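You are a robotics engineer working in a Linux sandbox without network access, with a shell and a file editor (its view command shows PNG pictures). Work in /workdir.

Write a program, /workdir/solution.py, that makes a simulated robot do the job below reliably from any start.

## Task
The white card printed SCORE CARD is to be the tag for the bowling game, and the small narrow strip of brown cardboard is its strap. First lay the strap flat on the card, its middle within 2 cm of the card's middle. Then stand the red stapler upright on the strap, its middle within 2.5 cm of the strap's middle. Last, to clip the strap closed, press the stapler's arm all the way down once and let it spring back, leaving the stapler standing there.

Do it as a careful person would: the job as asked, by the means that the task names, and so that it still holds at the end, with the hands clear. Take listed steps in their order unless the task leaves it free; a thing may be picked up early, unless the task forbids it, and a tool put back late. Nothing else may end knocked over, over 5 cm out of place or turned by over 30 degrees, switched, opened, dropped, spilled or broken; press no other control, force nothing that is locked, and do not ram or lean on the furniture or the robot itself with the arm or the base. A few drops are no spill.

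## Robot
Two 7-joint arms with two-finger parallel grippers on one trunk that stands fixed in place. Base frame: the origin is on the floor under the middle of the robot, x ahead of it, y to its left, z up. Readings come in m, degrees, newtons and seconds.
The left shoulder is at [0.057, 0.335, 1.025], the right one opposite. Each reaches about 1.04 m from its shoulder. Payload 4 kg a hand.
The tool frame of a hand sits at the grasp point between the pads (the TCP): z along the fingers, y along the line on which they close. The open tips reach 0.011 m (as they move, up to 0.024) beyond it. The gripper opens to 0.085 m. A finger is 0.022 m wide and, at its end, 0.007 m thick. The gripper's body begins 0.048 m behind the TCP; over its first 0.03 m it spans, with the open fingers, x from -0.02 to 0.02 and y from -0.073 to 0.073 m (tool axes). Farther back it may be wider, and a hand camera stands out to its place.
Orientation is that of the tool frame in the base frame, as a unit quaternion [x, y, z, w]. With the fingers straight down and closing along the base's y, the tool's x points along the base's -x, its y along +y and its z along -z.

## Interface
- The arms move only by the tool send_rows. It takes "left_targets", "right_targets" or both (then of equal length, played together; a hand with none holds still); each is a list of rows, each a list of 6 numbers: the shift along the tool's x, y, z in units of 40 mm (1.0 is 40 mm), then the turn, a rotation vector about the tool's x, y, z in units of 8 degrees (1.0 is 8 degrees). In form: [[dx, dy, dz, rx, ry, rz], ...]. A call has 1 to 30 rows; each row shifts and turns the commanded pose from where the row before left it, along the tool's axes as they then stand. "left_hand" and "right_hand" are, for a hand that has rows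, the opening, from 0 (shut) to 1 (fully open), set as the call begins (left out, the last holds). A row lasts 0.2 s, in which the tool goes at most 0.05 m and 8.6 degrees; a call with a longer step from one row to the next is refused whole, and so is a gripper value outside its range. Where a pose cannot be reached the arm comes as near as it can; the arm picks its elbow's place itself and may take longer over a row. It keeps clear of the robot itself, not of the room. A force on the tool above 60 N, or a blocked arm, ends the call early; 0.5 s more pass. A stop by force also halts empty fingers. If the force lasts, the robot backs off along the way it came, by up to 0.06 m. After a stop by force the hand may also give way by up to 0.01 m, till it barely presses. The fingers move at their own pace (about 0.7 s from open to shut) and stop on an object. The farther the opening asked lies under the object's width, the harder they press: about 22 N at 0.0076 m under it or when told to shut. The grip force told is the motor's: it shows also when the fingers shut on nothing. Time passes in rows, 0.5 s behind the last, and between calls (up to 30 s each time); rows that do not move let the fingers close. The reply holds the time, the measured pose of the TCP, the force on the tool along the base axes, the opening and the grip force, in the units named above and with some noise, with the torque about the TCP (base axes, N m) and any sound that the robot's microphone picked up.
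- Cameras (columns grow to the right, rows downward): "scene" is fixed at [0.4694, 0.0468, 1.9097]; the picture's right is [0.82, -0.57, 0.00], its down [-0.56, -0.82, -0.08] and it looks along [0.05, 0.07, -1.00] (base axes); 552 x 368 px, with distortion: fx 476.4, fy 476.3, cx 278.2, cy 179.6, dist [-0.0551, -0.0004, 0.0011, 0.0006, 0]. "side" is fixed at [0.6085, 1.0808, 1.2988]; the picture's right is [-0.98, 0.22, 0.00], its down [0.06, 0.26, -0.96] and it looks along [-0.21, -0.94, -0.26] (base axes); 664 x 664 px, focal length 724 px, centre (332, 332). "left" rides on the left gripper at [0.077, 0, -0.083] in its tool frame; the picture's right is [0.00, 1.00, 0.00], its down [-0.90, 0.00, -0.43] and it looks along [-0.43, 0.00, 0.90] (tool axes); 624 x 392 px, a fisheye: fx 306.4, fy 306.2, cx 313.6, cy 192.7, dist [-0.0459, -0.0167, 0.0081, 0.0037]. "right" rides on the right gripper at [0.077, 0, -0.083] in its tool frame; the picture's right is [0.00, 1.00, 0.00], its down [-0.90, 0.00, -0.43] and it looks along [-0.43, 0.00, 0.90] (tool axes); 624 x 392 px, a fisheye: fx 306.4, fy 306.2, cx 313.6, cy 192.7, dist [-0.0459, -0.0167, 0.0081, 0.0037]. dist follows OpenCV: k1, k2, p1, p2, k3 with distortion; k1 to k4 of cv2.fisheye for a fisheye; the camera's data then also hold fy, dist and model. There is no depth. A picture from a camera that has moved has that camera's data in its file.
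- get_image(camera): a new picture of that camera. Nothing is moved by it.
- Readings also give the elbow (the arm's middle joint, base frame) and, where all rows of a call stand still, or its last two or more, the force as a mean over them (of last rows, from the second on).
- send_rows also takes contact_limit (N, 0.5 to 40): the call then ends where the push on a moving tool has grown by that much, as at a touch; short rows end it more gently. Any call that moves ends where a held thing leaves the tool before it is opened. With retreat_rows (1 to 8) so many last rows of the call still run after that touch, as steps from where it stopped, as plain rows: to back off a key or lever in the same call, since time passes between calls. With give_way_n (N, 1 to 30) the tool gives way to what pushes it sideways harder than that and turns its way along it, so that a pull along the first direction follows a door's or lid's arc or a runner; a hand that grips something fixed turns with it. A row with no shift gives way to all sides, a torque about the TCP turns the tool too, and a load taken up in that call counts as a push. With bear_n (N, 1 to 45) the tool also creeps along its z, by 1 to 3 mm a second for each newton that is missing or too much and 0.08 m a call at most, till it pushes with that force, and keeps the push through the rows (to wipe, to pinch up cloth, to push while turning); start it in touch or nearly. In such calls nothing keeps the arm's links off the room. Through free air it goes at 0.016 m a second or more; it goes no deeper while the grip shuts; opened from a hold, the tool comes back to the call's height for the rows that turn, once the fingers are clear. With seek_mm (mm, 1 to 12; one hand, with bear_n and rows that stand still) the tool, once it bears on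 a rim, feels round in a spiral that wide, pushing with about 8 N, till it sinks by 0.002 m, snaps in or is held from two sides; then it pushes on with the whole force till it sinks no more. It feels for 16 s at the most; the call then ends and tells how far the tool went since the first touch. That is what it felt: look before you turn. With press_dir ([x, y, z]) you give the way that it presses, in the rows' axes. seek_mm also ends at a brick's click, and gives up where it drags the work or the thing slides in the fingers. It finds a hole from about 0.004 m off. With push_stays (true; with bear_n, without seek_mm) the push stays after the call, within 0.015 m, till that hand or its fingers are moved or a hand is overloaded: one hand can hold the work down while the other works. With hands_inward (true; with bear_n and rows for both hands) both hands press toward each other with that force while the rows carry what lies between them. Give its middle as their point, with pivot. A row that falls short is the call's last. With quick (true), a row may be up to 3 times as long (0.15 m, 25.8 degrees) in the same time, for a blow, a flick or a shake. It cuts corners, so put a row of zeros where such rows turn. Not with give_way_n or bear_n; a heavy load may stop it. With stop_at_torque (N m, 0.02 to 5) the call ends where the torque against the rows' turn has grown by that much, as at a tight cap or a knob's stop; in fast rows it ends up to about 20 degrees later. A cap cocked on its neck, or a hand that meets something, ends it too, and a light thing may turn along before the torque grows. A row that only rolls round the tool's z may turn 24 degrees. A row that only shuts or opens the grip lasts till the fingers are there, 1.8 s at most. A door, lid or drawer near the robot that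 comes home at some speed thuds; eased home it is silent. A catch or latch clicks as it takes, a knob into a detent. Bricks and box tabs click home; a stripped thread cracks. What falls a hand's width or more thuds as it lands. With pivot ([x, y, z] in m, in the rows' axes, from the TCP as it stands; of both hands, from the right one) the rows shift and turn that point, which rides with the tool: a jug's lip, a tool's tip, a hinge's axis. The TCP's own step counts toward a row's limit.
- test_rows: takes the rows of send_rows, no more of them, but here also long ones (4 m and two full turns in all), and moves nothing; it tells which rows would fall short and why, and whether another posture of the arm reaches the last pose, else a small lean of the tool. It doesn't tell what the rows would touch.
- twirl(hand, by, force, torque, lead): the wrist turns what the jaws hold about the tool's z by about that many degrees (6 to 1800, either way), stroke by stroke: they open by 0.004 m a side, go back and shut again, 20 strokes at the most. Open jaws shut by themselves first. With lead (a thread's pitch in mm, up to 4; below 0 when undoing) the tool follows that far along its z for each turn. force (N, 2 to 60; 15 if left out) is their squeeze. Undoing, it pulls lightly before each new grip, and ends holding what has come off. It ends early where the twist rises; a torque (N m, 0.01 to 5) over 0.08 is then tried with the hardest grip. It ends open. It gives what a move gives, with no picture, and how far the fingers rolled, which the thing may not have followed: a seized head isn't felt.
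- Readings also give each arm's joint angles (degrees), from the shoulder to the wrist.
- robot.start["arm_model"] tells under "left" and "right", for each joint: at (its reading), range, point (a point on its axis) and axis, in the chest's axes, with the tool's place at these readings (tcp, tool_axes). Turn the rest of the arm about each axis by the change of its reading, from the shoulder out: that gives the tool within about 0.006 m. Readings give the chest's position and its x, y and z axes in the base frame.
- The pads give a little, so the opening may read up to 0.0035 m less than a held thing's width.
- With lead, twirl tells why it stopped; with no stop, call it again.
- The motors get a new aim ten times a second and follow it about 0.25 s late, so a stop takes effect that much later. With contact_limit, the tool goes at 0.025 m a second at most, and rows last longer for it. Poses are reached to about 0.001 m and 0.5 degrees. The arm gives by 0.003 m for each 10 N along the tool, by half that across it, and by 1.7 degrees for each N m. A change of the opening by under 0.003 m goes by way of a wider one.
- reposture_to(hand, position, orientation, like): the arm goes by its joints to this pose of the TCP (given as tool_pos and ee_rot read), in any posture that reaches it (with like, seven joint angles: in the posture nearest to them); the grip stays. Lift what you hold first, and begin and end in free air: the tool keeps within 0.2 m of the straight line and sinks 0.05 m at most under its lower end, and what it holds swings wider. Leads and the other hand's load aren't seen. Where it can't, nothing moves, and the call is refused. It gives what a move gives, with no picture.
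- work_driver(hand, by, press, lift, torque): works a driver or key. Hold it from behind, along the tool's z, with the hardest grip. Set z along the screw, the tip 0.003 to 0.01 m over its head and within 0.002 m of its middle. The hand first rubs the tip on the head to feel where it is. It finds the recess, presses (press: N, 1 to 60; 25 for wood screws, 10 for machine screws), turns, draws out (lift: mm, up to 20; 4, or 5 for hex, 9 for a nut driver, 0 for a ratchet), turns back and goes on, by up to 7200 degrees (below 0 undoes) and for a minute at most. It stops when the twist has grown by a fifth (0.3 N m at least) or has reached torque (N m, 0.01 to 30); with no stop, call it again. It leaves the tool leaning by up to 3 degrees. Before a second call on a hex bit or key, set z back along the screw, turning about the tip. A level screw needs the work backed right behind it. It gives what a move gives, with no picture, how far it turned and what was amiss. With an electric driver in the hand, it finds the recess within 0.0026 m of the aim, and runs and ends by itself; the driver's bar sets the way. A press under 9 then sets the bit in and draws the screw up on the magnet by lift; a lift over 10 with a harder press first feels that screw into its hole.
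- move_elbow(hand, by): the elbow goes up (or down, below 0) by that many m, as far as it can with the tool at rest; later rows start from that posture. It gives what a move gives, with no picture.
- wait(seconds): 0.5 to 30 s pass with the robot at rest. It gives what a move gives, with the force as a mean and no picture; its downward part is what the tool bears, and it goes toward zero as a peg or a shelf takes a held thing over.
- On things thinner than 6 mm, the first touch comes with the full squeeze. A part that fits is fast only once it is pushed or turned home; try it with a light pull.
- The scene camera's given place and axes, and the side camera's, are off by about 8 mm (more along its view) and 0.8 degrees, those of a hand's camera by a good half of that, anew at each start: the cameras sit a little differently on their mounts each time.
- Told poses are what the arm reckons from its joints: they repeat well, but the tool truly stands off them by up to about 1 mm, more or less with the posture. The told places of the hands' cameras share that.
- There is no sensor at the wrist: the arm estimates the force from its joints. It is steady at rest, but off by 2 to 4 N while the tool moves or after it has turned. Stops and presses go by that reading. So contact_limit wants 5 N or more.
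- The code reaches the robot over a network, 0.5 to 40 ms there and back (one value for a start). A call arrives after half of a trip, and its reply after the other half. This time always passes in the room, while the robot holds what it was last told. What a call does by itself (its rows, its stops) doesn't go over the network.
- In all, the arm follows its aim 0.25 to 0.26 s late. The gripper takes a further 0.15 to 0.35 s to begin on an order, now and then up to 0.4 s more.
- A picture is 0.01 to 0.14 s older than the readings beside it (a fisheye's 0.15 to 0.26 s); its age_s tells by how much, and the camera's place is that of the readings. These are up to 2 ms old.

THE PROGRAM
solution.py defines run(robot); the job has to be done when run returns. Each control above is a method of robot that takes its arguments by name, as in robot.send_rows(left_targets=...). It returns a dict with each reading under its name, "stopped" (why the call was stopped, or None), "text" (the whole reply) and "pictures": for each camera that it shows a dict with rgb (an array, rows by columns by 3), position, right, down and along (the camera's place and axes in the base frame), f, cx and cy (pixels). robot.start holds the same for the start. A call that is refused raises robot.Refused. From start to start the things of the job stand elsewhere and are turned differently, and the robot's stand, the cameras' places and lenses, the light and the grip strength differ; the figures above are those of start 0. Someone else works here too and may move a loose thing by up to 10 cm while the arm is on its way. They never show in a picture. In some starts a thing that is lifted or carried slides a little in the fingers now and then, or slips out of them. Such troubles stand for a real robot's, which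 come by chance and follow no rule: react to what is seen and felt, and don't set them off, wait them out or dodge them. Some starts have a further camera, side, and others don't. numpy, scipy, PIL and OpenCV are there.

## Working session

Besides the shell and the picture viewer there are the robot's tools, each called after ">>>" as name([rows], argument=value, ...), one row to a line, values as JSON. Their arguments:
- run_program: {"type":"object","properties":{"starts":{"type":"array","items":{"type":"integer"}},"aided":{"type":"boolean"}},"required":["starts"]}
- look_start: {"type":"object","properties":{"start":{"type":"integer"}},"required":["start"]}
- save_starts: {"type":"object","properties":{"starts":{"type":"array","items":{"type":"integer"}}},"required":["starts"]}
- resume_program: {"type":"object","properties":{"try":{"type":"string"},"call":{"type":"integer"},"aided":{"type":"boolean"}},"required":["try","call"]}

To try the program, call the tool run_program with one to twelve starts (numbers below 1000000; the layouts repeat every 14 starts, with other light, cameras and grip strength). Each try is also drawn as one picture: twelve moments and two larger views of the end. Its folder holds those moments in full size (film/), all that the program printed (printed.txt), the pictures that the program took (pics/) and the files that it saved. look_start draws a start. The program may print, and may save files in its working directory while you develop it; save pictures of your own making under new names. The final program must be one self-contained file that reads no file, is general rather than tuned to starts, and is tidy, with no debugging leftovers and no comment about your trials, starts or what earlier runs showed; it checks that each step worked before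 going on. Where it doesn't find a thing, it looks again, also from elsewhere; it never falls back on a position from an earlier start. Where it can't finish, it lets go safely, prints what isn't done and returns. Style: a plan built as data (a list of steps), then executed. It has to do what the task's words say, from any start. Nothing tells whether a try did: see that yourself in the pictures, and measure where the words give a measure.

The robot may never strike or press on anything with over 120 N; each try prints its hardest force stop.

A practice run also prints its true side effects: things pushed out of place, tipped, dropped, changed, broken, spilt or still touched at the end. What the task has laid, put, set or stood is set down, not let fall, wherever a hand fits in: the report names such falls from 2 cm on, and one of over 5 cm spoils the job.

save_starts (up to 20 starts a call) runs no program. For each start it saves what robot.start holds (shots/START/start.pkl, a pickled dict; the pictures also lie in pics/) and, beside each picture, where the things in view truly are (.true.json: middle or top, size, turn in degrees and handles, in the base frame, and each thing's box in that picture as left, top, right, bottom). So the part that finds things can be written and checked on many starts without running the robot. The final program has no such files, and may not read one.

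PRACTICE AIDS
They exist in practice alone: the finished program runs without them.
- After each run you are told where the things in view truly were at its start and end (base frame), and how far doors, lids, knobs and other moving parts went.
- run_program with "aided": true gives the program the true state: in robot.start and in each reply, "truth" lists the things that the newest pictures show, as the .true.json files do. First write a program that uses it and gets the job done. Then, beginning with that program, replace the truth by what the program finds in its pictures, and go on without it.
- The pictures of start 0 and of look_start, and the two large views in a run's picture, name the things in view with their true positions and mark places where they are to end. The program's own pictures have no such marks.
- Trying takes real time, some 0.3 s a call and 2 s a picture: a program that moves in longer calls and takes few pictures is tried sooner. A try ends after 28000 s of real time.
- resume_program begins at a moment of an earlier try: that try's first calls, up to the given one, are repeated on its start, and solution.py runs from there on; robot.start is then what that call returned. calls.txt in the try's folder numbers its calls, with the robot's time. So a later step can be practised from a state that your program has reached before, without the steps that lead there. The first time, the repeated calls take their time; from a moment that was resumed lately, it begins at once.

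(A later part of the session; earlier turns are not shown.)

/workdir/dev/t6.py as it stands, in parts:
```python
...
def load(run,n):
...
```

```bash
cd /workdir && sed -n 800,1200p dev/core.py
```

```text
        self.places[thing] = sighting.pose
        return sighting.pose.inverse() @ arm.tool, arm.past_fingers(view)

    def approach(self, thing, grip, heights):
        """Sinks in stages to just over the grip's pose, and looks each time that nothing has been moved."""
        arm = self.arm
        over = (self.places[thing] @ grip.tool).at_height(self.bench + SAFE_HEIGHT + tip_reach(0))
        arm.move([arm.eased(over)], opening=grip.opening, rest=3)
        for height in heights:
            before = dict(self.places)
            arm.move_gently((before[thing] @ grip.tool).shifted(height * UP), rest=1)
            view = arm.look()
            sighting = fit_thing(thing, before[thing], [view], (0.01, 0.01, 0, 0, 0, 2), (24, 12, 6))
            if sighting.agreement < 0.55 or apart(sighting.pose, before[thing]) > 0.008:
                raise Trouble(f"the {thing.name} is no longer where it was")
            if sighting.in_view > 0.8:
                self.places[thing] = sighting.pose
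            if thing is not STAPLER:
                self.follow(STAPLER, [view])
                if apart(self.places[STAPLER], before[STAPLER]) > 0.02:
                    raise Trouble("the stapler is no longer where it was")
        arm.move([(self.places[thing] @ grip.tool).shifted(heights[-1] * UP)])
        return self.places[thing]

    def touch_down(self, place):
        arm = self.arm
        if not arm.feel_down(arm.tip_height - place.at[2] + 0.016) or arm.tip_height > place.at[2] + 0.008:
            raise Trouble("the fingertips did not come down where they should")

    def take(self, thing, grip):
        """Brings the fingertips down to the bench on both sides of the thing and shuts them."""
        arm, place = self.arm, self.approach(thing, grip, WATCH_HEIGHTS)
        self.touch_down(place)
        if thing is STRAP and CARD.distance(self.places[CARD], place.at) > STRAP.length / 2:
            self.bench = arm.tip_height
        if thing is STAPLER:
            arm.move([arm.aim.shifted((tip_reach(thing.width) - tip_reach(grip.opening)) * UP)])
        self.load = thing
        self.put_down.discard(thing)
        self.pressed = self.sprung_back = False
        arm.set_fingers(0)
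        self.grip_width = arm.opening
        hold, _ = self.in_hand(thing, place, 0)
        if apart(self.places[thing], place) > 0.012:
            raise Trouble(f"the {thing.name} is not held where it should be")
        return hold

    def grip_has_changed(self):
        return self.arm.opening < self.grip_width - 0.0015

    def carry(self, thing, hold, goal, room):
        """Takes the held thing to just above the goal; returns how it is held now, and a view."""
        arm = self.arm
        lifted, *route = plan_route(arm, room, thing, self.places[thing], goal, hold)
        try:
            arm.move([lifted], step=0.008)
            for stop in chain(*(between(*leg, STRETCH, 30) for leg in zip([lifted] + route, route))):
                if self.grip_has_changed():
                    break
                arm.move([stop], step=0.015)
        finally:
            now = arm.tool @ hold.inverse()
            self.places[thing] = level_pose(now.at, now.yaw)
        hold, view = self.in_hand(thing, self.places[thing], thing.height / 3)
        if self.grip_has_changed():
            raise Trouble(f"the {thing.name} slid in the fingers")
        return hold, view

    def set_down(self, thing, hold, goal, opening):
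        arm = self.arm
        arm.move([goal.at_height(max(self.places[thing].at[2], goal.at[2] + HOVER)) @ hold], step=0.01)
        if not arm.move([goal.shifted(0.010 * UP) @ hold], step=0.005, touch=6):
            arm.feel_down(0.028)
        self.let_go(opening)
        self.places[thing] = goal
        self.put_down.add(thing)

    def let_go(self, opening):
        self.arm.set_fingers(opening)
        self.load = None
        self.arm.rise_to(self.bench + SAFE_HEIGHT)

    def deliver(self, thing, transfer, room, base):
        """Moves the thing onto the base, and goes after the base if that is moved meanwhile."""
        on_base = self.places[base].inverse() @ transfer.goal
        home, opening = self.places[thing], transfer.grip.opening
        hold = self.take(thing, transfer.grip)
        stop = self.viewpoint(transfer.goal, hold, room) if thing is STAPLER else transfer.goal
        for _ in range(5):
            hold, view = self.carry(thing, hold, stop, room)
            in_sight = [self.follow(flat, [view]) for flat in dict.fromkeys((CARD, base))]
            goal = self.places[base] @ on_base
            hand = (goal @ hold).carry(hand_cloud(opening))
            moved_too_tight = apart(goal, transfer.goal) > 0.01 and (
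                room.gap(np.vstack([hand, goal.carry(STAPLER.cloud(0.01))]), thing) < 0.008
                or np.isinf(self.arm.strain(goal.shifted((thing.height + HOVER) * UP) @ hold)))
            if not all(in_sight) or moved_too_tight or (base is STRAP and not self.strap_is_laid()):
                break
            if apart(goal, self.places[thing]) < 0.012:
                self.set_down(thing, hold, goal, opening)
                return
            stop = goal
        hold, _ = self.carry(thing, hold, home, room)
        self.set_down(thing, hold, home, opening)
        raise Trouble(f"the {base.name} is no longer where it was")

    def viewpoint(self, goal, hold, room):
        """A stop beside the goal, from which the held stapler does not hide the strap."""
        cloud = np.vstack([hold.carry(hand_cloud(STAPLER.width)), STAPLER.cloud(0.01)]) + CARRY_HEIGHTS[0] * UP
        stops = [goal @ level_pose([0, aside, 0], 0) for aside in (-0.075, 0.075)]
        stops = [stop for stop in stops if room.gap(stop.carry(cloud), STAPLER) >= room.AMPLE
                 and room.over_bench(stop.at) and np.isfinite(self.arm.strain(stop.shifted(0.04 * UP) @ hold))]
        return min(stops, key=lambda stop: apart(stop, self.places[STAPLER]), default=goal)

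    def plan_aside(self, thing, near, distances, margins, room, grips=None):
        """A transfer to a free spot that lies near one thing's place and keeps these margins to others."""
        place, cloud, goals = self.places[thing], thing.cloud(0.012), []
        for distance, way in product(distances, range(0, 360, 30)):
            goal = place.shifted(distance * heading(way)).at_height(self.bench)
            points = goal.carry(cloud)
            if all(map(room.over_bench, goal.carry(0.8 * cloud[::5]))) and all(
                    other.distance(self.places[other], points).min() > margin for other, margin in margins.items()):
                goals.append((40 * apart(goal, self.places[near]) + room.crowding(points, thing), goal))
        transfer = plan_transfer(self.arm, thing, place, goals, room, grips)
        if transfer.grip is None:
            raise Trouble(f"there is no free spot for the {thing.name}")
        return transfer

    def move_stapler_aside(self, near=STAPLER):
        self.choose_arm(STAPLER, [(0, self.places[STAPLER])])
        room = Surroundings(self.inspect(STAPLER), self.bench, self.places)
        _, grip, goal = self.plan_aside(STAPLER, near, (0.06, 0.10, 0.14, 0.19), {CARD: 0.04, STRAP: 0.07}, room)
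        hold, _ = self.carry(STAPLER, self.take(STAPLER, grip), goal, room)
        self.set_down(STAPLER, hold, goal, grip.opening)

    def slide_strap_aside(self, room):
        """Draws the strap away from the card's edge under the shut fingertips."""
        pushes = [Grip(tips_at([along, 0, STRAP.height], turn, lean, 0), 0, 0.1 * lean + 250 * abs(along))
                  for turn, lean, along in product((0, 180), LEANS, (-0.02, 0, 0.02))]
        _, push, goal = self.plan_aside(STRAP, STRAP, (0.025, 0.04, 0.055), {CARD: 0.018}, room, pushes)
        arm, place = self.arm, self.approach(STRAP, push, WATCH_HEIGHTS)
        self.touch_down(place)
        bearing = arm.aim.shifted((self.bench - 0.003 - arm.tip_height) * UP)
        arm.move([bearing, bearing.shifted((goal.at - place.at) * [1, 1, 0])], step=0.004)
        self.places[STRAP] = goal

    def stapler_covers(self, thing):
        return (STAPLER in self.places and thing in self.places
                and STAPLER.distance(self.places[STAPLER], self.places[thing].at) < 0.025)

    def recover(self):
        """Sets down whatever is still held and lifts the hand clear.

        A stapler that has slid hangs by its sprung arm, so it is lowered only as far as it was seen to hang.
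        """
        arm = self.arm
        if self.load is not None:
            at = self.places[self.load].at
            drop = at[2] - self.floor_under(self.load, at)
            if arm.opening > self.load.width / 2:
                arm.feel_down(max(drop + (-0.001 if self.grip_has_changed() else 0.012), 0))
                if drop > 0.005:
                    self.put_down.add(self.load)
            self.let_go(arm.opening + 0.014)
        arm.rise_to(self.bench + SAFE_HEIGHT)

    # -- the steps

    def find_things(self):
        for arm in self.arms:
            if not arm.parked:
                arm.park(self.bench)
        picture = self.robot.get_image(camera="scene")["pictures"]["scene"]
        for thing in (CARD, STAPLER, STRAP):
            if thing not in self.places:
                found = self.seen_from_afar(thing, picture)
                if found:
                    self.places[thing] = found[0].pose
                else:
                    self.inspect(thing)

    def things_are_found(self):
        return len(self.places) == 3

    def strap_goals(self, room=None):
        """The card's middle at every turn; best wholly on the card and with room for the stapler."""
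        card, goals = self.places[CARD], []
        later = np.vstack([STAPLER.cloud(0.01) * [1.12, 1, 1], tips_at(np.zeros(3), 0, 0, 0.05).carry(hand_cloud(0.05))])
        for turn in range(0, 360, 12):
            goal = card @ level_pose(CARD.height * UP, turn)
            overhang = CARD.distance(card, goal.carry(STRAP.shape)).max()
            cost = 500 * overhang + 0.03 * abs(wrap(goal.yaw - self.places[STAPLER].yaw, 180))
            cost += min(arm.strain((goal @ tips_at([0.03, 0, 0.08], way, lean, 0))) + 0.3 * lean
                        for arm, way, lean in product(self.arms, (0, 180), range(0, 41, 8)))
            goals.append((cost + (room.crowding(goal.carry(later), STAPLER) if room else 0), goal))
        return goals

    def lay_strap(self):
        if self.stapler_covers(CARD) or self.stapler_covers(STRAP):
            self.move_stapler_aside()
        self.choose_arm(STRAP, self.strap_goals()[::3])
        views = self.inspect(CARD) + self.inspect(STRAP)
        for view in views[::3]:
            found = spot(STAPLER, view, view.camera.at, 0.24, self.bench)
            if found and found[0].in_view > 0.6 and found[0].agreement > 0.75:
                self.places[STAPLER] = fit_either_way(STAPLER, found[0].pose, views).pose
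        room = Surroundings(views, self.bench, self.places)
        place = self.places[STRAP]
        grips = [grip._replace(cost=grip.cost + 25 * room.card_bars(place, grip)) for grip in grips_on(STRAP)]
        transfer = plan_transfer(self.arm, STRAP, place, self.strap_goals(room), room, grips)
        if transfer.grip is None:
            raise Trouble("the strap cannot be brought to the card with this arm")
        hand = np.vstack([(pose @ transfer.grip.tool).carry(hand_cloud(transfer.grip.opening))
                          for pose in (place, transfer.goal)])
        off_card = CARD.distance(self.places[CARD], place.carry(STRAP.cloud(0.004) * [0.97, 0.88, 0])) > 0
        if room.gap(hand, STRAP) < min(0.004, room.gap(hand, STAPLER)):
            self.move_stapler_aside()
        elif room.card_bars(place, transfer.grip) and off_card.all():
            self.slide_strap_aside(room)
        else:
            self.deliver(STRAP, transfer, room, CARD)
            self.inspect_strap_on_card()

    def inspect_strap_on_card(self):
        views = self.inspect(STRAP)
        if not self.follow(CARD, views):
            self.inspect(CARD)
        return views

    def margin(self):
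        """What is kept in hand on the task's measures while things may still shift."""
        return 0.001 if self.pressed else 0.006

    def strap_is_laid(self):
        return (self.things_are_found() and STRAP in self.put_down
                and apart(self.places[STRAP], self.places[CARD]) < 0.020 - self.margin())

    def stapler_goals(self, room=None):
        """Along the strap, set back a little so that the strap also bears the spot that is pressed."""
        goals = [self.places[STRAP] @ level_pose(STRAP.height * UP, turn) @ level_pose([-0.007, 0, 0], 0)
                 for turn in (0, 180)]
        return [(room.crowding(goal.carry(STAPLER.cloud(0.01)), STAPLER) if room else 0, goal) for goal in goals]

    def stand_stapler(self):
        if self.stapler_covers(STRAP):
            self.move_stapler_aside()
        self.choose_arm(STAPLER, self.stapler_goals())
        views = self.inspect_strap_on_card()
        if not self.strap_is_laid():
            raise Trouble("the strap is no longer on the card's middle")
        room = Surroundings(views + self.inspect(STAPLER), self.bench, self.places)
        transfer = plan_transfer(self.arm, STAPLER, self.places[STAPLER], self.stapler_goals(room), room)
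        if transfer.grip is None:
            self.move_stapler_aside(near=CARD)
        else:
            self.deliver(STAPLER, transfer, room, STRAP)
            self.inspect_stack()

    def inspect_stack(self):
        """Measures stapler and card; the strap is still between them if it shows nowhere else."""
        views = self.inspect(STAPLER)
        if not self.follow(CARD, views[:1]):
            self.inspect(CARD)
        self.follow(STRAP, views[:1])
        return views

    def stapler_stands(self):
        if not self.strap_is_laid() or STAPLER not in self.put_down:
            return False
        along, across, _ = (self.places[STRAP].inverse() @ self.places[STAPLER]).at
        return np.hypot(along, across) < 0.025 - self.margin() and abs(across) < 0.014 - self.margin()

    def press_stapler(self):
        """One stroke with the shut fingertips, along the arc of the stapler's arm and into its stop."""
        def strokes(arm):
            for turn, lean in product((0, 180), range(4, 45, 5)):
                edge_to_middle = FINGER_HALF_WIDTH * tool_axes(turn, lean)[0, 0]
                tool = tips_at(PRESS_TOP + [edge_to_middle, 0, 0], turn, lean, 0)
                yield arm.strain((self.places[STAPLER] @ tool).shifted(HOVER * UP)) + 0.1 * lean, tool

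        self.use(min(self.arms, key=lambda arm: min(cost for cost, _ in strokes(arm)) + 3 * (arm is not self.arm)))
        arm = self.arm
        if arm.mount_agreement == 0:
            self.inspect_stack()
        cost, tool = min(strokes(arm), key=lambda stroke: stroke[0])
        if np.isinf(cost):
            raise Trouble("the stapler's arm is out of reach")
        place = self.approach(STAPLER, Grip(tool, 0, cost), (HOVER,))
        top = place @ tool
        bottom = top.shifted(place.axes @ (PRESS_BOTTOM - PRESS_TOP))
        is_firm = arm.move([top.shifted(0.004 * UP), top, bottom, bottom.shifted(-0.009 * UP)], step=0.002, touch=35)
        is_firm = is_firm or arm.is_held_up(0.008) or arm.is_held_up(0.008)
        self.pressed = is_firm and abs(place.at[2] + PRESS_BOTTOM[2] - arm.tip_height) < 0.007
        arm.move([bottom.at_height(max(bottom.at[2], arm.aim.at[2])), top, top.shifted(HOVER * UP)], step=0.004)
        arm.rise_to(self.bench + SAFE_HEIGHT)
        if not self.pressed:
            self.inspect_stack()

    def check_stapler(self):
        """The stapler's outline only fits with its arm up."""
        self.inspect_stack()
        self.sprung_back = True

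    def clear_hands(self):
        for arm in self.arms:
            if not arm.parked:
                arm.park(self.bench)


Step = namedtuple("Step", "name action is_done tries")


def build_plan(job):
    return [Step("find the card, the strap and the stapler", job.find_things, job.things_are_found, 3),
            Step("lay the strap on the card", job.lay_strap, job.strap_is_laid, 10),
            Step("stand the stapler on the strap", job.stand_stapler, job.stapler_stands, 10),
            Step("press the stapler's arm down", job.press_stapler, lambda: job.pressed, 4),
            Step("see that the arm has sprung back", job.check_stapler, lambda: job.sprung_back, 2),
            Step("take the hands clear", job.clear_hands, lambda: all(arm.parked for arm in job.arms), 2)]


def execute(plan, job):
    """Always works on the first step that does not hold, so a step that came undone is made good."""
    tries_left = {step.name: step.tries for step in plan}
    while True:
        step = next((step for step in plan if not step.is_done()), None)
        if step is None or tries_left[step.name] == 0:
            return
        tries_left[step.name] -= 1
        for action in (step.action, job.recover):
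            try:
                action()
            except (Trouble, job.robot.Refused) as trouble:
                print(f"While trying to {step.name}: {trouble}")


def run(robot):
    job = Job(robot)
    plan = build_plan(job)
    execute(plan, job)
    execute(plan[-1:], job)
    undone = [step.name for step in plan if not step.is_done()]
    print("Not done: " + "; ".join(undone) if undone else "The job is done.")
```

```bash
cd /workdir && cat ev.sh && cat dev/harness.py && ./ev.sh 011_start18 | head -80; ./ev.sh 011_start24 | head -60
```

```text
#!/bin/bash
# compact event list of a run
grep -E "^>> (take|set_down|slide|move_st|press|find)|^!! (take|carry|set_down|inspect|press|move_st|slide|recover)|TRUE|SCEN" runs/$1/log.txt | sed 's/ bench 0.*//; s/cardboard //; s/score //; s/TRUE //; s/0\.//g; s/, / /g' | cut -c1-90 | tr -s ' ' | tr '\n' ';'; echo


# ===== development harness =====
import pickle as _pk, time as _tm
_log=open('log.txt','w',buffering=1)
np.set_printoptions(precision=4,suppress=True,linewidth=200)
_N={'card':'cardboard score card','strap':'cardboard strip','stapler':'stapler'}
_T={}
def L(*a): print(*a,file=_log)
def _ps(p): return f'{np.round(p.at*1000,1)} yaw {p.yaw:.1f} tilt {p.tilt:.1f}'
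class _Proxy:
    def __init__(s,r): s.r=r; s.start=r.start; s.Refused=r.Refused; s.n=0; s.last=r.start; s.k=0; s.tr(r.start)
    def tr(s,r):
        for t in r.get('truth') or []:
            o=_T.get(t['name'])
            if t['name']=='stapler arm':
                if abs(t['now'])>0.3: L('      TRUE ARM',t['now'])
            elif 'snippet' in t['name'] or t['name']=='lid': pass
            elif (o is None and t['name'] in _N.values()) or (o is not None and (o['centre']!=t['centre'] or o.get('tilt')!=t.get('tilt'))): L('      TRUE',t['name'],t['centre'],t.get('yaw'),t.get('tilt'))
            _T[t['name']]=t
    def __getattr__(s,name):
        def f(**k):
            r=getattr(s.r,name)(**k); s.k+=1
            if name=='get_image': L(f'  #{s.k} pic {s.n}',k['camera']); r=dict(r); r['last']={a:b for a,b in s.last.items() if a!='pictures'}; _pk.dump(r,open(f"{s.n:03d}_{k['camera']}.pkl",'wb')); s.n+=1; s.tr(r)
            else:
                s.last=r; h=k.get('hand') or ('left' if 'left_targets' in k else 'right')
                L(f"  #{s.k} {r['time_s']} {name[:4]} {h[0]} n={len(k.get(h+'_targets',[]))} c={k.get('contact_limit')}",r[h+'_tool_pos'],'F',r[h+'_wrist_force'],'w',r[h+'_opening'],'J',[round(a) for a in r[h+'_joint angles']],(r['stopped'] or '')[:110],[(a,b) for a,b in r.items() if a not in s.r.start and a!='truth' and 'mean' not in a and 'allow' not in a and 'stopped' not in a] or '')
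            return r
        return f
_ft=fit_thing
def fit_thing(thing,guess,views,*a,**k):
    r=_ft(thing,guess,views,*a,**k)
    import sys; who=sys._getframe(1).f_code.co_name
    if who=='fit_either_way': who=sys._getframe(2).f_code.co_name
    t=_T.get(_N[thing.name]); L(f'    fit[{who}]',thing.name,len(views),_ps(r.pose),f'view {r.in_view:.2f} agree {r.agreement:.2f}','err '+str(np.round((r.pose.at[:2]-t['centre'][:2])*1000,1)) if t else '')
    return r
_pt=plan_transfer
def plan_transfer(arm,thing,place,goals,room=None,grips=None):
    t0=_tm.process_time(); r=_pt(arm,thing,place,goals,room,grips)
    if r.grip: L('PLAN',arm.hand,thing.name,f'cost {r.cost:.1f} grip',_ps(r.grip.tool),r.grip.opening,'goal',_ps(r.goal),'gaps',[round(room.gap((p@r.grip.tool).carry(hand_cloud(r.grip.opening)),thing)*1000,1) for p in (place,r.goal)] if room else '',f'{_tm.process_time()-t0:.1f}s')
    else: L('PLAN',arm.hand,thing.name,'none')
    if room: _pk.dump((room.everything.data,room.top,room.grid[0,0]),open(f'room_{_tm.time():.0f}.pk','wb'))
    return r
_pr=plan_route
def plan_route(arm,room,thing,start,goal,hold):
    t0=_tm.process_time(); r=_pr(arm,room,thing,start,goal,hold); L('ROUTE',[np.round((p@hold.inverse()).at*1000).tolist() for p in r],f'{_tm.process_time()-t0:.1f}s'); return r
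def _wrap(n):
    f=getattr(Job,n)
    def g(s,*a,**k):
        L('>>',n,*[x.name for x in a if isinstance(x,Thing)],f'bench {s.bench:.4f}')
        try: return f(s,*a,**k)
        except Trouble as e: L('!!',n,e); raise
    setattr(Job,n,g)
for _n in ('find_things','lay_strap','stand_stapler','press_stapler','check_stapler','take','carry','set_down','move_stapler_aside','inspect','recover','slide_strap_aside'): _wrap(_n)
_run=run
def run(robot):
    p=_Proxy(robot)
    if 'prepare' in globals(): prepare(p)
    _run(p)
 strip [477 -032 882] 180 0; card [494 -131 882] 5.0 0; stapler [617 -3 896] 180 0;>> find_things;>> take strap;!! take the fingers are not shut squarely on the strap; strip [476 -021 882] 176.0 0;>> take strap; strip [495 -131 906] -176.0 1;SCENARIO strap (0 047 5);>> set_down strap; strip [494 -084 884] -170 7; card [494 -13 882] 5.0 0;>> take strap;!! take the fingers are not shut squarely on the strap; strip [492 -076 883] -173.0 8; card [493 -124 882] 6.0 0;>> slide_strap_aside; strip [492 -075 883] -173.0 8;>> slide_strap_aside; strip [494 -076 883] -174.0 8; card [494 -124 882] 5.0 0;>> take strap;!! take the fingers are not shut squarely on the strap; strip [493 -07 883] -175.0 8; card [494 -118 882] 6.0 0;>> take strap;!! take the fingers are not shut squarely on the strap; strip [492 -056 882] 179.0 0; card [492 -114 882] 4.0 0;>> slide_strap_aside; strip [493 -035 882] 179.0 0;>> take strap; strip [493 -114 906] 162.0 0;>> set_down strap; strip [495 -115 885] 161.0 0;>> take stapler; stapler [487 -111 921] 161.0 0;>> set_down stapler; card [492 -114 881] 4.0 0; stapler [488 -111 902] 161.0 0;>> press_stapler;
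 strip [721 286 882] 180 0; card [595 041 882] -160 0; stapler [632 -259 896] 180 0;>> find_things;>> take strap; strip [721 286 882] 180 1; strip [593 041 906] -160 1;SCENARIO strap (0 04 0);>> set_down strap; strip [582 079 884] -160 13;>> take strap;!! take the fingers are not shut squarely on the strap; strip [58 084 884] -158.0 9;>> take strap;!! take the fingers are not shut squarely on the strap; strip [58 085 883] -157.0 8; card [596 04 882] -159.0 0;>> take strap;!! take the fingers are not shut squarely on the strap; strip [578 09 882] -159.0 0; card [595 043 882] -158.0 0;>> slide_strap_aside; strip [567 11 882] -159.0 0;>> take strap; strip [594 043 906] 178.0 0;>> set_down strap; strip [598 042 885] 178.0 0;>> take stapler; stapler [632 -258 896] -180 0; stapler [592 044 919] 177.0 0;>> set_down stapler; card [596 043 881] -158.0 0; stapler [592 043 902] 177.0 0;>> press_stapler; stapler [592 044 902] 178.0 0;
```

```bash
cd /workdir && cat dev/core.py dev/harness.py > solution.py && python -c "
import pickle,glob,os
for p in sorted(glob.glob('shots/*/start.pkl'),key=lambda p:int(p.split('/')[1])):
    s=pickle.load(open(p,'rb'))
    print(p.split('/')[1], 'side' in s['pictures'], end='; ')
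"
```

```text
0 True; 1 True; 2 True; 3 True; 4 True; 5 True; 6 True; 7 True; 8 True; 9 True; 10 True; 11 True; 12 True; 13 True; 14 True; 15 True; 16 True; 17 True; 18 True; 19 True; 20 True; 21 True; 22 True; 23 True; 24 True; 25 True; 26 True; 27 True; 28 True; 29 True; 30 True; 31 True; 32 True; 33 True; 34 True; 35 True; 36 True; 37 True; 38 True; 39 True; 500040 True; 500041 True; 500042 True; 500043 True; 500044 True; 500045 True; 500046 True; 500047 True; 500048 True; 500049 True; 500050 True; 500051 True; 500052 True; 500053 True; 500054 True; 500055 True; 500056 True; 500057 True; 500058 True; 500059 True; 
```

>>> run_program(starts=[20,21,22,25,26,31,32,33,34,35,36,39], aided=true)

```text
start 20: the program ran to its end; ended at 318 s after 245 calls; force stops 0; side effects: paint tin was pushed out of place; picture: runs/012_start20/film.png
truly, at the start (base frame, m): cardboard strip middle [0.745, 0.181, 0.882], turned -180.0 degrees; cardboard score card middle [0.778, -0.047, 0.882], turned -54.0 degrees; stapler middle [0.656, -0.381, 0.896], turned 180.0 degrees; stapler arm middle [0.655, -0.381, 0.921], turned to -0.0 degrees (shut 0.0, open 9.0); vice jaw middle [0.485, 0.52, 0.95], slid to -0.0 (shut 0.0, open 0.08); vice screw bar middle [0.41, 0.52, 0.926], turned to -0.0 degrees (shut 0.0, open 200.0); cardboard snippet middle [0.667, 0.471, 0.882], turned -40.0 degrees; cardboard snippet middle [0.71, 0.469, 0.882], turned -180.0 degrees
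truly, at the end (base frame, m): cardboard strip middle [0.764, -0.01, 0.885], turned 180.0 degrees; cardboard score card middle [0.763, -0.01, 0.881], turned -47.0 degrees; stapler middle [0.758, -0.009, 0.902], turned 180.0 degrees; stapler arm middle [0.757, -0.009, 0.927], turned to -0.0 degrees (shut 0.0, open 9.0); vice jaw middle [0.485, 0.52, 0.95], slid to -0.0 (shut 0.0, open 0.08); vice screw bar middle [0.41, 0.52, 0.926], turned to -0.0 degrees (shut 0.0, open 200.0); cardboard sign middle [0.6, -0.55, 0.882], turned -90.0 degrees; cardboard template middle [0.622, 0.2, 0.882], turned -90.0 degrees; cardboard snippet middle [0.71, 0.469, 0.882], turned -180.0 degrees; art brush middle [0.6, -0.7, 0.886], turned -90.0 degrees
truly, parts that move: stapler arm turns from 0 (shut) to 9 (open) degrees: -0 at the start, -0 to 9 on the way, -0 at the end; vice jaw slides from 0 (shut) to 80 (open) mm: -0 at the start, -0 to -0 on the way, -0 at the end; vice screw bar turns from 0 (shut) to 200 (open) degrees: -0 at the start, -0 to -0 on the way, -0 at the end; left workbench drawer slides from 0 (shut) to 385 (open) mm: 0 at the start, 0 to 0 on the way, 0 at the end; right workbench drawer slides from 0 (shut) to 385 (open) mm: 0 at the start, 0 to 0 on the way, 0 at the end; timer dial turns from 0 (shut) to 355 (open) degrees: 0 at the start, 0 to 0 on the way, 0 at the end; desk fan speed dial turns from 0 (shut) to 120 (open) degrees: 0 at the start, 0 to 0 on the way, 0 at the end; desk fan vanes turns from 0 (shut) to 180 (open) degrees: 0 at the start, 0 to 0 on the way, 0 at the end
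While trying to stand the stapler on the strap: the strap is no longer where it was
While trying to stand the stapler on the strap: the stapler slid in the fingers
The job is done.

start 21: the program ran to its end; ended at 205 s after 151 calls; force stops 0; side effects: none; picture: runs/012_start21/film.png
truly, at the start (base frame, m): cardboard strip middle [0.709, 0.151, 0.882], turned 180.0 degrees; cardboard score card middle [0.614, -0.218, 0.882], turned -107.0 degrees; stapler middle [0.655, 0.087, 0.896], turned 180.0 degrees; stapler arm middle [0.654, 0.087, 0.921], turned to -0.0 degrees (shut 0.0, open 9.0)
truly, at the end (base frame, m): cardboard strip middle [0.613, -0.219, 0.885], turned 157.0 degrees; cardboard score card middle [0.614, -0.218, 0.881], turned -107.0 degrees; stapler middle [0.606, -0.217, 0.902], turned 156.0 degrees; stapler arm middle [0.605, -0.217, 0.927], turned to -0.0 degrees (shut 0.0, open 9.0); cardboard sign middle [0.65, -0.5, 0.882], turned -90.0 degrees; cardboard template middle [0.673, 0.25, 0.882], turned -90.0 degrees; art brush middle [0.65, -0.65, 0.886], turned -90.0 degrees; cardboard snippet middle [0.739, 0.489, 0.882], turned -110.0 degrees
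truly, parts that move: stapler arm turns from 0 (shut) to 9 (open) degrees: -0 at the start, -0 to 9 on the way, -0 at the end; vice screw bar turns from 0 (shut) to 200 (open) degrees: -0 at the start, -0 to -0 on the way, -0 at the end; vice jaw slides from 0 (shut) to 80 (open) mm: -0 at the start, -0 to -0 on the way, -0 at the end; right workbench drawer slides from 0 (shut) to 385 (open) mm: 0 at the start, 0 to 0 on the way, 0 at the end; left workbench drawer slides from 0 (shut) to 385 (open) mm: 0 at the start, 0 to 0 on the way, 0 at the end; timer dial turns from 0 (shut) to 355 (open) degrees: 0 at the start, 0 to 0 on the way, 0 at the end; desk fan speed dial turns from 0 (shut) to 120 (open) degrees: 0 at the start, 0 to 0 on the way, 0 at the end
While trying to lay the strap on the card: the stapler is no longer where it was
The job is done.

start 22: the program ran to its end; ended at 150 s after 110 calls; force stops 0; side effects: none; picture: runs/012_start22/film.png
truly, at the start (base frame, m): cardboard strip middle [0.548, 0.067, 0.882], turned 180.0 degrees; cardboard score card middle [0.744, 0.023, 0.882], turned -116.0 degrees; stapler middle [0.592, 0.003, 0.896], turned 180.0 degrees; stapler arm middle [0.591, 0.003, 0.921], turned to -0.0 degrees (shut 0.0, open 9.0); cardboard template middle [0.623, 0.25, 0.882], turned -90.0 degrees; lid middle [0.77, -0.2, 0.953], turned -90.0 degrees; small enamel tin middle [0.77, -0.2, 0.915], turned -90.0 degrees
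truly, at the end (base frame, m): cardboard strip middle [0.746, 0.02, 0.885], turned 159.0 degrees; cardboard score card middle [0.744, 0.022, 0.881], turned -116.0 degrees; stapler middle [0.739, 0.021, 0.902], turned 160.0 degrees; stapler arm middle [0.738, 0.022, 0.927], turned to -0.0 degrees (shut 0.0, open 9.0); cardboard sign middle [0.6, -0.5, 0.882], turned -90.0 degrees; cardboard template middle [0.623, 0.25, 0.882], turned -90.0 degrees; art brush middle [0.6, -0.65, 0.886], turned -90.0 degrees; cardboard snippet middle [0.71, 0.519, 0.882], turned 180.0 degrees
truly, parts that move: stapler arm turns from 0 (shut) to 9 (open) degrees: -0 at the start, -0 to 9 on the way, -0 at the end; vice jaw slides from 0 (shut) to 80 (open) mm: -0 at the start, -0 to -0 on the way, -0 at the end; vice screw bar turns from 0 (shut) to 200 (open) degrees: -0 at the start, -0 to -0 on the way, -0 at the end; timer dial turns from 0 (shut) to 355 (open) degrees: 0 at the start, 0 to 0 on the way, 0 at the end
The job is done.

start 25: the program ran to its end; ended at 282 s after 212 calls; force stops 0; side effects: none; picture: runs/012_start25/film.png
truly, at the start (base frame, m): cardboard strip middle [0.586, 0.061, 0.882], turned 180.0 degrees; cardboard score card middle [0.611, -0.191, 0.882], turned -77.0 degrees; stapler middle [0.545, 0.129, 0.896], turned 180.0 degrees; stapler arm middle [0.544, 0.129, 0.921], turned to -0.0 degrees (shut 0.0, open 9.0); lid middle [0.77, -0.15, 0.953], turned -90.0 degrees; small enamel tin middle [0.77, -0.15, 0.915], turned -90.0 degrees; cardboard sign middle [0.6, -0.45, 0.882], turned -90.0 degrees
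truly, at the end (base frame, m): cardboard strip middle [0.612, -0.192, 0.885], turned 138.0 degrees; cardboard score card middle [0.611, -0.191, 0.881], turned -77.0 degrees; stapler middle [0.606, -0.187, 0.902], turned 137.0 degrees; stapler arm middle [0.605, -0.187, 0.927], turned to -0.0 degrees (shut 0.0, open 9.0); vice jaw middle [0.485, 0.62, 0.95], slid to -0.0 (shut 0.0, open 0.08); vice screw bar middle [0.41, 0.62, 0.926], turned to -0.0 degrees (shut 0.0, open 200.0); cardboard sign middle [0.6, -0.45, 0.882], turned -90.0 degrees; cardboard template middle [0.623, 0.3, 0.882], turned -90.0 degrees; art brush middle [0.6, -0.6, 0.886], turned -90.0 degrees; cardboard snippet middle [0.689, 0.539, 0.882], turned -110.0 degrees; cardboard snippet middle [0.71, 0.569, 0.882], turned 180.0 degrees
truly, parts that move: stapler arm turns from 0 (shut) to 9 (open) degrees: -0 at the start, -0 to 9 on the way, -0 at the end; vice jaw slides from 0 (shut) to 80 (open) mm: -0 at the start, -0 to -0 on the way, -0 at the end; vice screw bar turns from 0 (shut) to 200 (open) degrees: -0 at the start, -0 to -0 on the way, -0 at the end; right workbench drawer slides from 0 (shut) to 385 (open) mm: 0 at the start, 0 to 0 on the way, 0 at the end; desk fan speed dial turns from 0 (shut) to 120 (open) degrees: 0 at the start, 0 to 0 on the way, 0 at the end; desk fan vanes turns from 0 (shut) to 180 (open) degrees: 0 at the start, 0 to 0 on the way, 0 at the end; timer dial turns from 0 (shut) to 355 (open) degrees: 0 at the start, 0 to 0 on the way, 0 at the end; left workbench drawer slides from 0 (shut) to 385 (open) mm: 0 at the start, 0 to 0 on the way, 0 at the end
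While trying to lay the strap on the card: the strap is no longer where it was
While trying to lay the strap on the card: the strap slid in the fingers
The job is done.

start 26: the program ran to its end; ended at 162 s after 119 calls; force stops 0; side effects: none; picture: runs/012_start26/film.png
truly, at the start (base frame, m): cardboard strip middle [0.618, 0.193, 0.882], turned -180.0 degrees; cardboard score card middle [0.594, -0.155, 0.882], turned 90.0 degrees; stapler middle [0.866, 0.04, 0.896], turned 180.0 degrees; stapler arm middle [0.865, 0.04, 0.921], turned to -0.0 degrees (shut 0.0, open 9.0); cardboard template middle [0.622, 0.3, 0.882], turned -90.0 degrees; cardboard sign middle [0.6, -0.45, 0.882], turned -90.0 degrees; lid middle [0.77, -0.15, 0.953], turned -90.0 degrees; small enamel tin middle [0.77, -0.15, 0.915], turned -90.0 degrees
truly, at the end (base frame, m): cardboard strip middle [0.594, -0.156, 0.885], turned 138.0 degrees; cardboard score card middle [0.595, -0.155, 0.881], turned 90.0 degrees; stapler middle [0.588, -0.152, 0.902], turned 137.0 degrees; stapler arm middle [0.587, -0.151, 0.927], turned to -0.0 degrees (shut 0.0, open 9.0); vice jaw middle [0.485, 0.62, 0.95], slid to -0.0 (shut 0.0, open 0.08); vice screw bar middle [0.41, 0.62, 0.926], turned to -0.0 degrees (shut 0.0, open 200.0); cardboard sign middle [0.6, -0.45, 0.882], turned -90.0 degrees; cardboard template middle [0.622, 0.3, 0.882], turned -90.0 degrees; art brush middle [0.6, -0.6, 0.886], turned -90.0 degrees; cardboard snippet middle [0.689, 0.54, 0.882], turned -110.0 degrees; cardboard snippet middle [0.71, 0.569, 0.882], turned -180.0 degrees
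truly, parts that move: stapler arm turns from 0 (shut) to 9 (open) degrees: -0 at the start, -0 to 9 on the way, -0 at the end; vice jaw slides from 0 (shut) to 80 (open) mm: -0 at the start, -0 to -0 on the way, -0 at the end; vice screw bar turns from 0 (shut) to 200 (open) degrees: -0 at the start, -0 to -0 on the way, -0 at the end; right workbench drawer slides from 0 (shut) to 385 (open) mm: 0 at the start, 0 to 0 on the way, 0 at the end; left workbench drawer slides from 0 (shut) to 385 (open) mm: 0 at the start, 0 to 0 on the way, 0 at the end; timer dial turns from 0 (shut) to 355 (open) degrees: 0 at the start, 0 to 0 on the way, 0 at the end; bottom left small parts cabinet drawer slides from 0 (shut) to 125 (open) mm: 0 at the start, 0 to 0 on the way, 0 at the end; desk fan speed dial turns from 0 (shut) to 120 (open) degrees: 0 at the start, 0 to 0 on the way, 0 at the end
The job is done.

start 31: the program ran to its end; ended at 187 s after 136 calls; force stops 0; side effects: none; picture: runs/012_start31/film.png
truly, at the start (base frame, m): cardboard strip middle [0.473, -0.037, 0.882], turned 180.0 degrees; cardboard score card middle [0.656, -0.031, 0.882], turned -78.0 degrees; stapler middle [0.499, -0.259, 0.896], turned 180.0 degrees; stapler arm middle [0.497, -0.259, 0.921], turned to -0.0 degrees (shut 0.0, open 9.0); cardboard sign middle [0.55, -0.45, 0.882], turned -90.0 degrees; lid middle [0.72, -0.15, 0.953], turned -90.0 degrees; cardboard template middle [0.573, 0.3, 0.882], turned -90.0 degrees; small enamel tin middle [0.72, -0.15, 0.915], turned -90.0 degrees
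truly, at the end (base frame, m): cardboard strip middle [0.658, -0.031, 0.885], turned 138.0 degrees; cardboard score card middle [0.656, -0.031, 0.881], turned -78.0 degrees; stapler middle [0.652, -0.028, 0.902], turned 138.0 degrees; stapler arm middle [0.651, -0.027, 0.927], turned to -0.0 degrees (shut 0.0, open 9.0); vice jaw middle [0.435, 0.62, 0.95], slid to -0.0 (shut 0.0, open 0.08); vice screw bar middle [0.36, 0.62, 0.926], turned to -0.0 degrees (shut 0.0, open 200.0); cardboard sign middle [0.55, -0.45, 0.882], turned -90.0 degrees; cardboard template middle [0.573, 0.3, 0.882], turned -90.0 degrees; art brush middle [0.55, -0.6, 0.886], turned -90.0 degrees; cardboard snippet middle [0.639, 0.539, 0.882], turned -110.0 degrees; cardboard snippet middle [0.66, 0.569, 0.882], turned 180.0 degrees
truly, parts that move: stapler arm turns from 0 (shut) to 9 (open) degrees: -0 at the start, -0 to 9 on the way, -0 at the end; vice jaw slides from 0 (shut) to 80 (open) mm: -0 at the start, -0 to -0 on the way, -0 at the end; vice screw bar turns from 0 (shut) to 200 (open) degrees: -0 at the start, -0 to -0 on the way, -0 at the end; timer dial turns from 0 (shut) to 355 (open) degrees: 0 at the start, 0 to 0 on the way, 0 at the end; desk fan speed dial turns from 0 (shut) to 120 (open) degrees: 0 at the start, 0 to 0 on the way, 0 at the end
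While trying to lay the strap on the card: the strap is no longer where it was
The job is done.

start 32: the program ran to its end; ended at 180 s after 127 calls; force stops 0; side effects: none; picture: runs/012_start32/film.png
truly, at the start (base frame, m): cardboard strip middle [0.477, -0.032, 0.882], turned 180.0 degrees; cardboard score card middle [0.494, -0.131, 0.882], turned 5.0 degrees; stapler middle [0.617, -0.3, 0.896], turned 180.0 degrees; stapler arm middle [0.615, -0.3, 0.921], turned to -0.0 degrees (shut 0.0, open 9.0); cardboard template middle [0.573, 0.25, 0.882], turned -90.0 degrees; lid middle [0.72, -0.2, 0.953], turned -90.0 degrees; small enamel tin middle [0.72, -0.2, 0.915], turned -90.0 degrees; cardboard sign middle [0.55, -0.5, 0.882], turned -90.0 degrees; ink pad middle [0.91, 0.15, 0.888], turned -90.0 degrees; rubber stamp middle [0.94, 0.01, 0.919], turned -90.0 degrees
truly, at the end (base frame, m): cardboard strip middle [0.497, -0.133, 0.885], turned -175.0 degrees; cardboard score card middle [0.496, -0.131, 0.881], turned 5.0 degrees; stapler middle [0.493, -0.134, 0.902], turned -174.0 degrees; stapler arm middle [0.492, -0.134, 0.927], turned to -0.0 degrees (shut 0.0, open 9.0); vice jaw middle [0.435, 0.57, 0.95], slid to -0.0 (shut 0.0, open 0.08); vice screw bar middle [0.36, 0.57, 0.926], turned to -0.0 degrees (shut 0.0, open 200.0); cardboard sign middle [0.55, -0.5, 0.882], turned -90.0 degrees; cardboard template middle [0.573, 0.25, 0.882], turned -90.0 degrees; cardboard snippet middle [0.617, 0.521, 0.882], turned -40.0 degrees; cardboard snippet middle [0.639, 0.489, 0.882], turned -110.0 degrees; art brush middle [0.55, -0.65, 0.886], turned -90.0 degrees; cardboard snippet middle [0.66, 0.519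, 0.882], turned 180.0 degrees; lid middle [0.72, -0.2, 0.953], turned -90.0 degrees
truly, parts that move: stapler arm turns from 0 (shut) to 9 (open) degrees: -0 at the start, -0 to 9 on the way, -0 at the end; vice jaw slides from 0 (shut) to 80 (open) mm: -0 at the start, -0 to -0 on the way, -0 at the end; vice screw bar turns from 0 (shut) to 200 (open) degrees: -0 at the start, -0 to -0 on the way, -0 at the end; timer dial turns from 0 (shut) to 355 (open) degrees: 0 at the start, 0 to 0 on the way, 0 at the end; desk fan speed dial turns from 0 (shut) to 120 (open) degrees: 0 at the start, 0 to 0 on the way, 0 at the end
While trying to lay the strap on the card: the strap is no longer where it was
The job is done.

start 33: the program ran to its end; ended at 164 s after 115 calls; force stops 0; side effects: none; picture: runs/012_start33/film.png
truly, at the start (base frame, m): cardboard strip middle [0.8, 0.124, 0.882], turned 180.0 degrees; cardboard score card middle [0.614, -0.075, 0.882], turned 141.0 degrees; stapler middle [0.717, -0.324, 0.896], turned 180.0 degrees; stapler arm middle [0.715, -0.324, 0.921], turned to -0.0 degrees (shut 0.0, open 9.0); vice jaw middle [0.535, 0.52, 0.95], slid to -0.0 (shut 0.0, open 0.08); vice screw bar middle [0.46, 0.52, 0.926], turned to -0.0 degrees (shut 0.0, open 200.0); cardboard snippet middle [0.717, 0.47, 0.882], turned -40.0 degrees; cardboard snippet middle [0.739, 0.439, 0.882], turned -110.0 degrees
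truly, at the end (base frame, m): cardboard strip middle [0.613, -0.078, 0.885], turned 178.0 degrees; cardboard score card middle [0.613, -0.076, 0.881], turned 141.0 degrees; stapler middle [0.607, -0.078, 0.902], turned 178.0 degrees; stapler arm middle [0.605, -0.078, 0.927], turned to -0.0 degrees (shut 0.0, open 9.0); vice screw bar middle [0.46, 0.52, 0.926], turned to -0.0 degrees (shut 0.0, open 200.0); vice jaw middle [0.535, 0.52, 0.95], slid to -0.0 (shut 0.0, open 0.08); cardboard sign middle [0.65, -0.55, 0.882], turned -90.0 degrees; cardboard snippet middle [0.717, 0.47, 0.882], turned -40.0 degrees; cardboard template middle [0.673, 0.2, 0.882], turned -90.0 degrees; cardboard snippet middle [0.739, 0.439, 0.882], turned -110.0 degrees
truly, parts that move: stapler arm turns from 0 (shut) to 9 (open) degrees: -0 at the start, -0 to 9 on the way, -0 at the end; vice jaw slides from 0 (shut) to 80 (open) mm: -0 at the start, -0 to -0 on the way, -0 at the end; vice screw bar turns from 0 (shut) to 200 (open) degrees: -0 at the start, -0 to -0 on the way, -0 at the end; left workbench drawer slides from 0 (shut) to 385 (open) mm: 0 at the start, 0 to 0 on the way, 0 at the end; right workbench drawer slides from 0 (shut) to 385 (open) mm: 0 at the start, 0 to 0 on the way, 0 at the end; timer dial turns from 0 (shut) to 355 (open) degrees: 0 at the start, 0 to 0 on the way, 0 at the end; desk fan speed dial turns from 0 (shut) to 120 (open) degrees: 0 at the start, 0 to 0 on the way, 0 at the end
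The job is done.

start 34: the program ran to its end; ended at 170 s after 122 calls; force stops 0; side effects: none; picture: runs/012_start34/film.png
truly, at the start (base frame, m): cardboard strip middle [0.745, 0.181, 0.882], turned 180.0 degrees; cardboard score card middle [0.778, -0.047, 0.882], turned -54.0 degrees; stapler middle [0.656, -0.381, 0.896], turned 180.0 degrees; stapler arm middle [0.654, -0.381, 0.921], turned to -0.0 degrees (shut 0.0, open 9.0); vice jaw middle [0.485, 0.52, 0.95], slid to -0.0 (shut 0.0, open 0.08); vice screw bar middle [0.41, 0.52, 0.926], turned to -0.0 degrees (shut 0.0, open 200.0); cardboard snippet middle [0.667, 0.47, 0.882], turned -40.0 degrees; cardboard snippet middle [0.689, 0.439, 0.882], turned -110.0 degrees; cardboard template middle [0.623, 0.2, 0.882], turned -90.0 degrees
truly, at the end (base frame, m): cardboard strip middle [0.779, -0.047, 0.885], turned 174.0 degrees; cardboard score card middle [0.778, -0.047, 0.881], turned -54.0 degrees; stapler middle [0.773, -0.045, 0.902], turned 174.0 degrees; stapler arm middle [0.772, -0.045, 0.927], turned to -0.0 degrees (shut 0.0, open 9.0); vice jaw middle [0.485, 0.52, 0.95], slid to -0.0 (shut 0.0, open 0.08); vice screw bar middle [0.41, 0.52, 0.926], turned to -0.0 degrees (shut 0.0, open 200.0); cardboard sign middle [0.6, -0.55, 0.882], turned -90.0 degrees; cardboard template middle [0.623, 0.2, 0.882], turned -90.0 degrees; art brush middle [0.6, -0.7, 0.886], turned -90.0 degrees
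truly, parts that move: stapler arm turns from 0 (shut) to 9 (open) degrees: -0 at the start, -0 to 9 on the way, -0 at the end; vice jaw slides from 0 (shut) to 80 (open) mm: -0 at the start, -0 to -0 on the way, -0 at the end; vice screw bar turns from 0 (shut) to 200 (open) degrees: -0 at the start, -0 to -0 on the way, -0 at the end; left workbench drawer slides from 0 (shut) to 385 (open) mm: 0 at the start, 0 to 0 on the way, 0 at the end; right workbench drawer slides from 0 (shut) to 385 (open) mm: 0 at the start, 0 to 0 on the way, 0 at the end; timer dial turns from 0 (shut) to 355 (open) degrees: 0 at the start, 0 to 0 on the way, 0 at the end; desk fan speed dial turns from 0 (shut) to 120 (open) degrees: 0 at the start, 0 to 0 on the way, 0 at the end; desk fan vanes turns from 0 (shut) to 180 (open) degrees: 0 at the start, 0 to 0 on the way, 0 at the end
The job is done.

start 35: the program ran to its end; ended at 254 s after 177 calls; force stops 0; side effects: none; picture: runs/012_start35/film.png
truly, at the start (base frame, m): cardboard strip middle [0.709, 0.151, 0.882], turned 180.0 degrees; cardboard score card middle [0.614, -0.218, 0.882], turned -107.0 degrees; stapler middle [0.655, 0.087, 0.896], turned 180.0 degrees; stapler arm middle [0.654, 0.087, 0.921], turned to -0.0 degrees (shut 0.0, open 9.0); vice screw bar middle [0.46, 0.57, 0.926], turned to -0.0 degrees (shut 0.0, open 200.0); vice jaw middle [0.535, 0.57, 0.95], slid to -0.0 (shut 0.0, open 0.08)
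truly, at the end (base frame, m): cardboard strip middle [0.615, -0.22, 0.885], turned 97.0 degrees; cardboard score card middle [0.614, -0.219, 0.881], turned -107.0 degrees; stapler middle [0.617, -0.214, 0.902], turned 97.0 degrees; stapler arm middle [0.617, -0.213, 0.927], turned to -0.0 degrees (shut 0.0, open 9.0); vice screw bar middle [0.46, 0.57, 0.926], turned to -0.0 degrees (shut 0.0, open 200.0); vice jaw middle [0.535, 0.57, 0.95], slid to -0.0 (shut 0.0, open 0.08); cardboard sign middle [0.65, -0.5, 0.882], turned -90.0 degrees; cardboard template middle [0.673, 0.25, 0.882], turned -90.0 degrees; art brush middle [0.65, -0.65, 0.886], turned -90.0 degrees; cardboard snippet middle [0.739, 0.489, 0.882], turned -110.0 degrees
truly, parts that move: stapler arm turns from 0 (shut) to 9 (open) degrees: -0 at the start, -0 to 9 on the way, -0 at the end; vice screw bar turns from 0 (shut) to 200 (open) degrees: -0 at the start, -0 to -0 on the way, -0 at the end; vice jaw slides from 0 (shut) to 80 (open) mm: -0 at the start, -0 to -0 on the way, -0 at the end; right workbench drawer slides from 0 (shut) to 385 (open) mm: 0 at the start, 0 to 0 on the way, 0 at the end; left workbench drawer slides from 0 (shut) to 385 (open) mm: 0 at the start, 0 to 0 on the way, 0 at the end; timer dial turns from 0 (shut) to 355 (open) degrees: 0 at the start, 0 to 0 on the way, 0 at the end
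While trying to stand the stapler on the strap: the stapler is no longer where it was
The job is done.

start 36: the program ran to its end; ended at 152 s after 108 calls; force stops 0; side effects: none; picture: runs/012_start36/film.png
truly, at the start (base frame, m): cardboard strip middle [0.548, 0.067, 0.882], turned 180.0 degrees; cardboard score card middle [0.744, 0.023, 0.882], turned -116.0 degrees; stapler middle [0.592, 0.003, 0.896], turned 180.0 degrees; stapler arm middle [0.591, 0.003, 0.921], turned to -0.0 degrees (shut 0.0, open 9.0); cardboard template middle [0.623, 0.25, 0.882], turned -90.0 degrees; lid middle [0.77, -0.2, 0.953], turned -90.0 degrees; vice jaw middle [0.485, 0.57, 0.95], slid to -0.0 (shut 0.0, open 0.08); small enamel tin middle [0.77, -0.2, 0.915], turned -90.0 degrees; vice screw bar middle [0.41, 0.57, 0.926], turned to -0.0 degrees (shut 0.0, open 200.0)
truly, at the end (base frame, m): cardboard strip middle [0.744, 0.023, 0.885], turned -151.0 degrees; cardboard score card middle [0.743, 0.022, 0.881], turned -116.0 degrees; stapler middle [0.74, 0.022, 0.902], turned -152.0 degrees; stapler arm middle [0.739, 0.021, 0.927], turned to -0.0 degrees (shut 0.0, open 9.0); vice jaw middle [0.485, 0.57, 0.95], slid to -0.0 (shut 0.0, open 0.08); vice screw bar middle [0.41, 0.57, 0.926], turned to -0.0 degrees (shut 0.0, open 200.0); cardboard sign middle [0.6, -0.5, 0.882], turned -90.0 degrees; cardboard template middle [0.623, 0.25, 0.882], turned -90.0 degrees; cardboard snippet middle [0.667, 0.52, 0.882], turned -40.0 degrees; cardboard snippet middle [0.689, 0.489, 0.882], turned -110.0 degrees; art brush middle [0.6, -0.65, 0.886], turned -90.0 degrees; cardboard snippet middle [0.71, 0.519, 0.882], turned 180.0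 degrees
truly, parts that move: stapler arm turns from 0 (shut) to 9 (open) degrees: -0 at the start, -0 to 9 on the way, -0 at the end; vice jaw slides from 0 (shut) to 80 (open) mm: -0 at the start, -0 to -0 on the way, -0 at the end; vice screw bar turns from 0 (shut) to 200 (open) degrees: -0 at the start, -0 to -0 on the way, -0 at the end; timer dial turns from 0 (shut) to 355 (open) degrees: 0 at the start, 0 to 0 on the way, 0 at the end; right workbench drawer slides from 0 (shut) to 385 (open) mm: 0 at the start, 0 to 0 on the way, 0 at the end
The job is done.

start 39: the program ran to its end; ended at 211 s after 163 calls; force stops 0; side effects: none; picture: runs/012_start39/film.png
truly, at the start (base frame, m): cardboard strip middle [0.586, 0.061, 0.882], turned 180.0 degrees; cardboard score card middle [0.611, -0.191, 0.882], turned -77.0 degrees; stapler middle [0.545, 0.129, 0.896], turned 180.0 degrees; stapler arm middle [0.544, 0.129, 0.921], turned to -0.0 degrees (shut 0.0, open 9.0)
truly, at the end (base frame, m): cardboard strip middle [0.613, -0.192, 0.885], turned 139.0 degrees; cardboard score card middle [0.611, -0.191, 0.881], turned -77.0 degrees; stapler middle [0.608, -0.185, 0.902], turned 139.0 degrees; stapler arm middle [0.607, -0.185, 0.927], turned to -0.0 degrees (shut 0.0, open 9.0); cardboard sign middle [0.6, -0.45, 0.882], turned -90.0 degrees; cardboard template middle [0.623, 0.3, 0.882], turned -90.0 degrees; art brush middle [0.6, -0.6, 0.886], turned -90.0 degrees
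truly, parts that move: stapler arm turns from 0 (shut) to 9 (open) degrees: -0 at the start, -0 to 9 on the way, -0 at the end; vice jaw slides from 0 (shut) to 80 (open) mm: -0 at the start, -0 to -0 on the way, -0 at the end; vice screw bar turns from 0 (shut) to 200 (open) degrees: -0 at the start, -0 to -0 on the way, -0 at the end; right workbench drawer slides from 0 (shut) to 385 (open) mm: 0 at the start, 0 to 0 on the way, 0 at the end; timer dial turns from 0 (shut) to 355 (open) degrees: 0 at the start, 0 to 0 on the way, 0 at the end; left workbench drawer slides from 0 (shut) to 385 (open) mm: 0 at the start, 0 to 0 on the way, 0 at the end; desk fan speed dial turns from 0 (shut) to 120 (open) degrees: 0 at the start, 0 to 0 on the way, 0 at the end; desk fan vanes turns from 0 (shut) to 180 (open) degrees: 0 at the start, 0 to 0 on the way, 0 at the end
The job is done.
```

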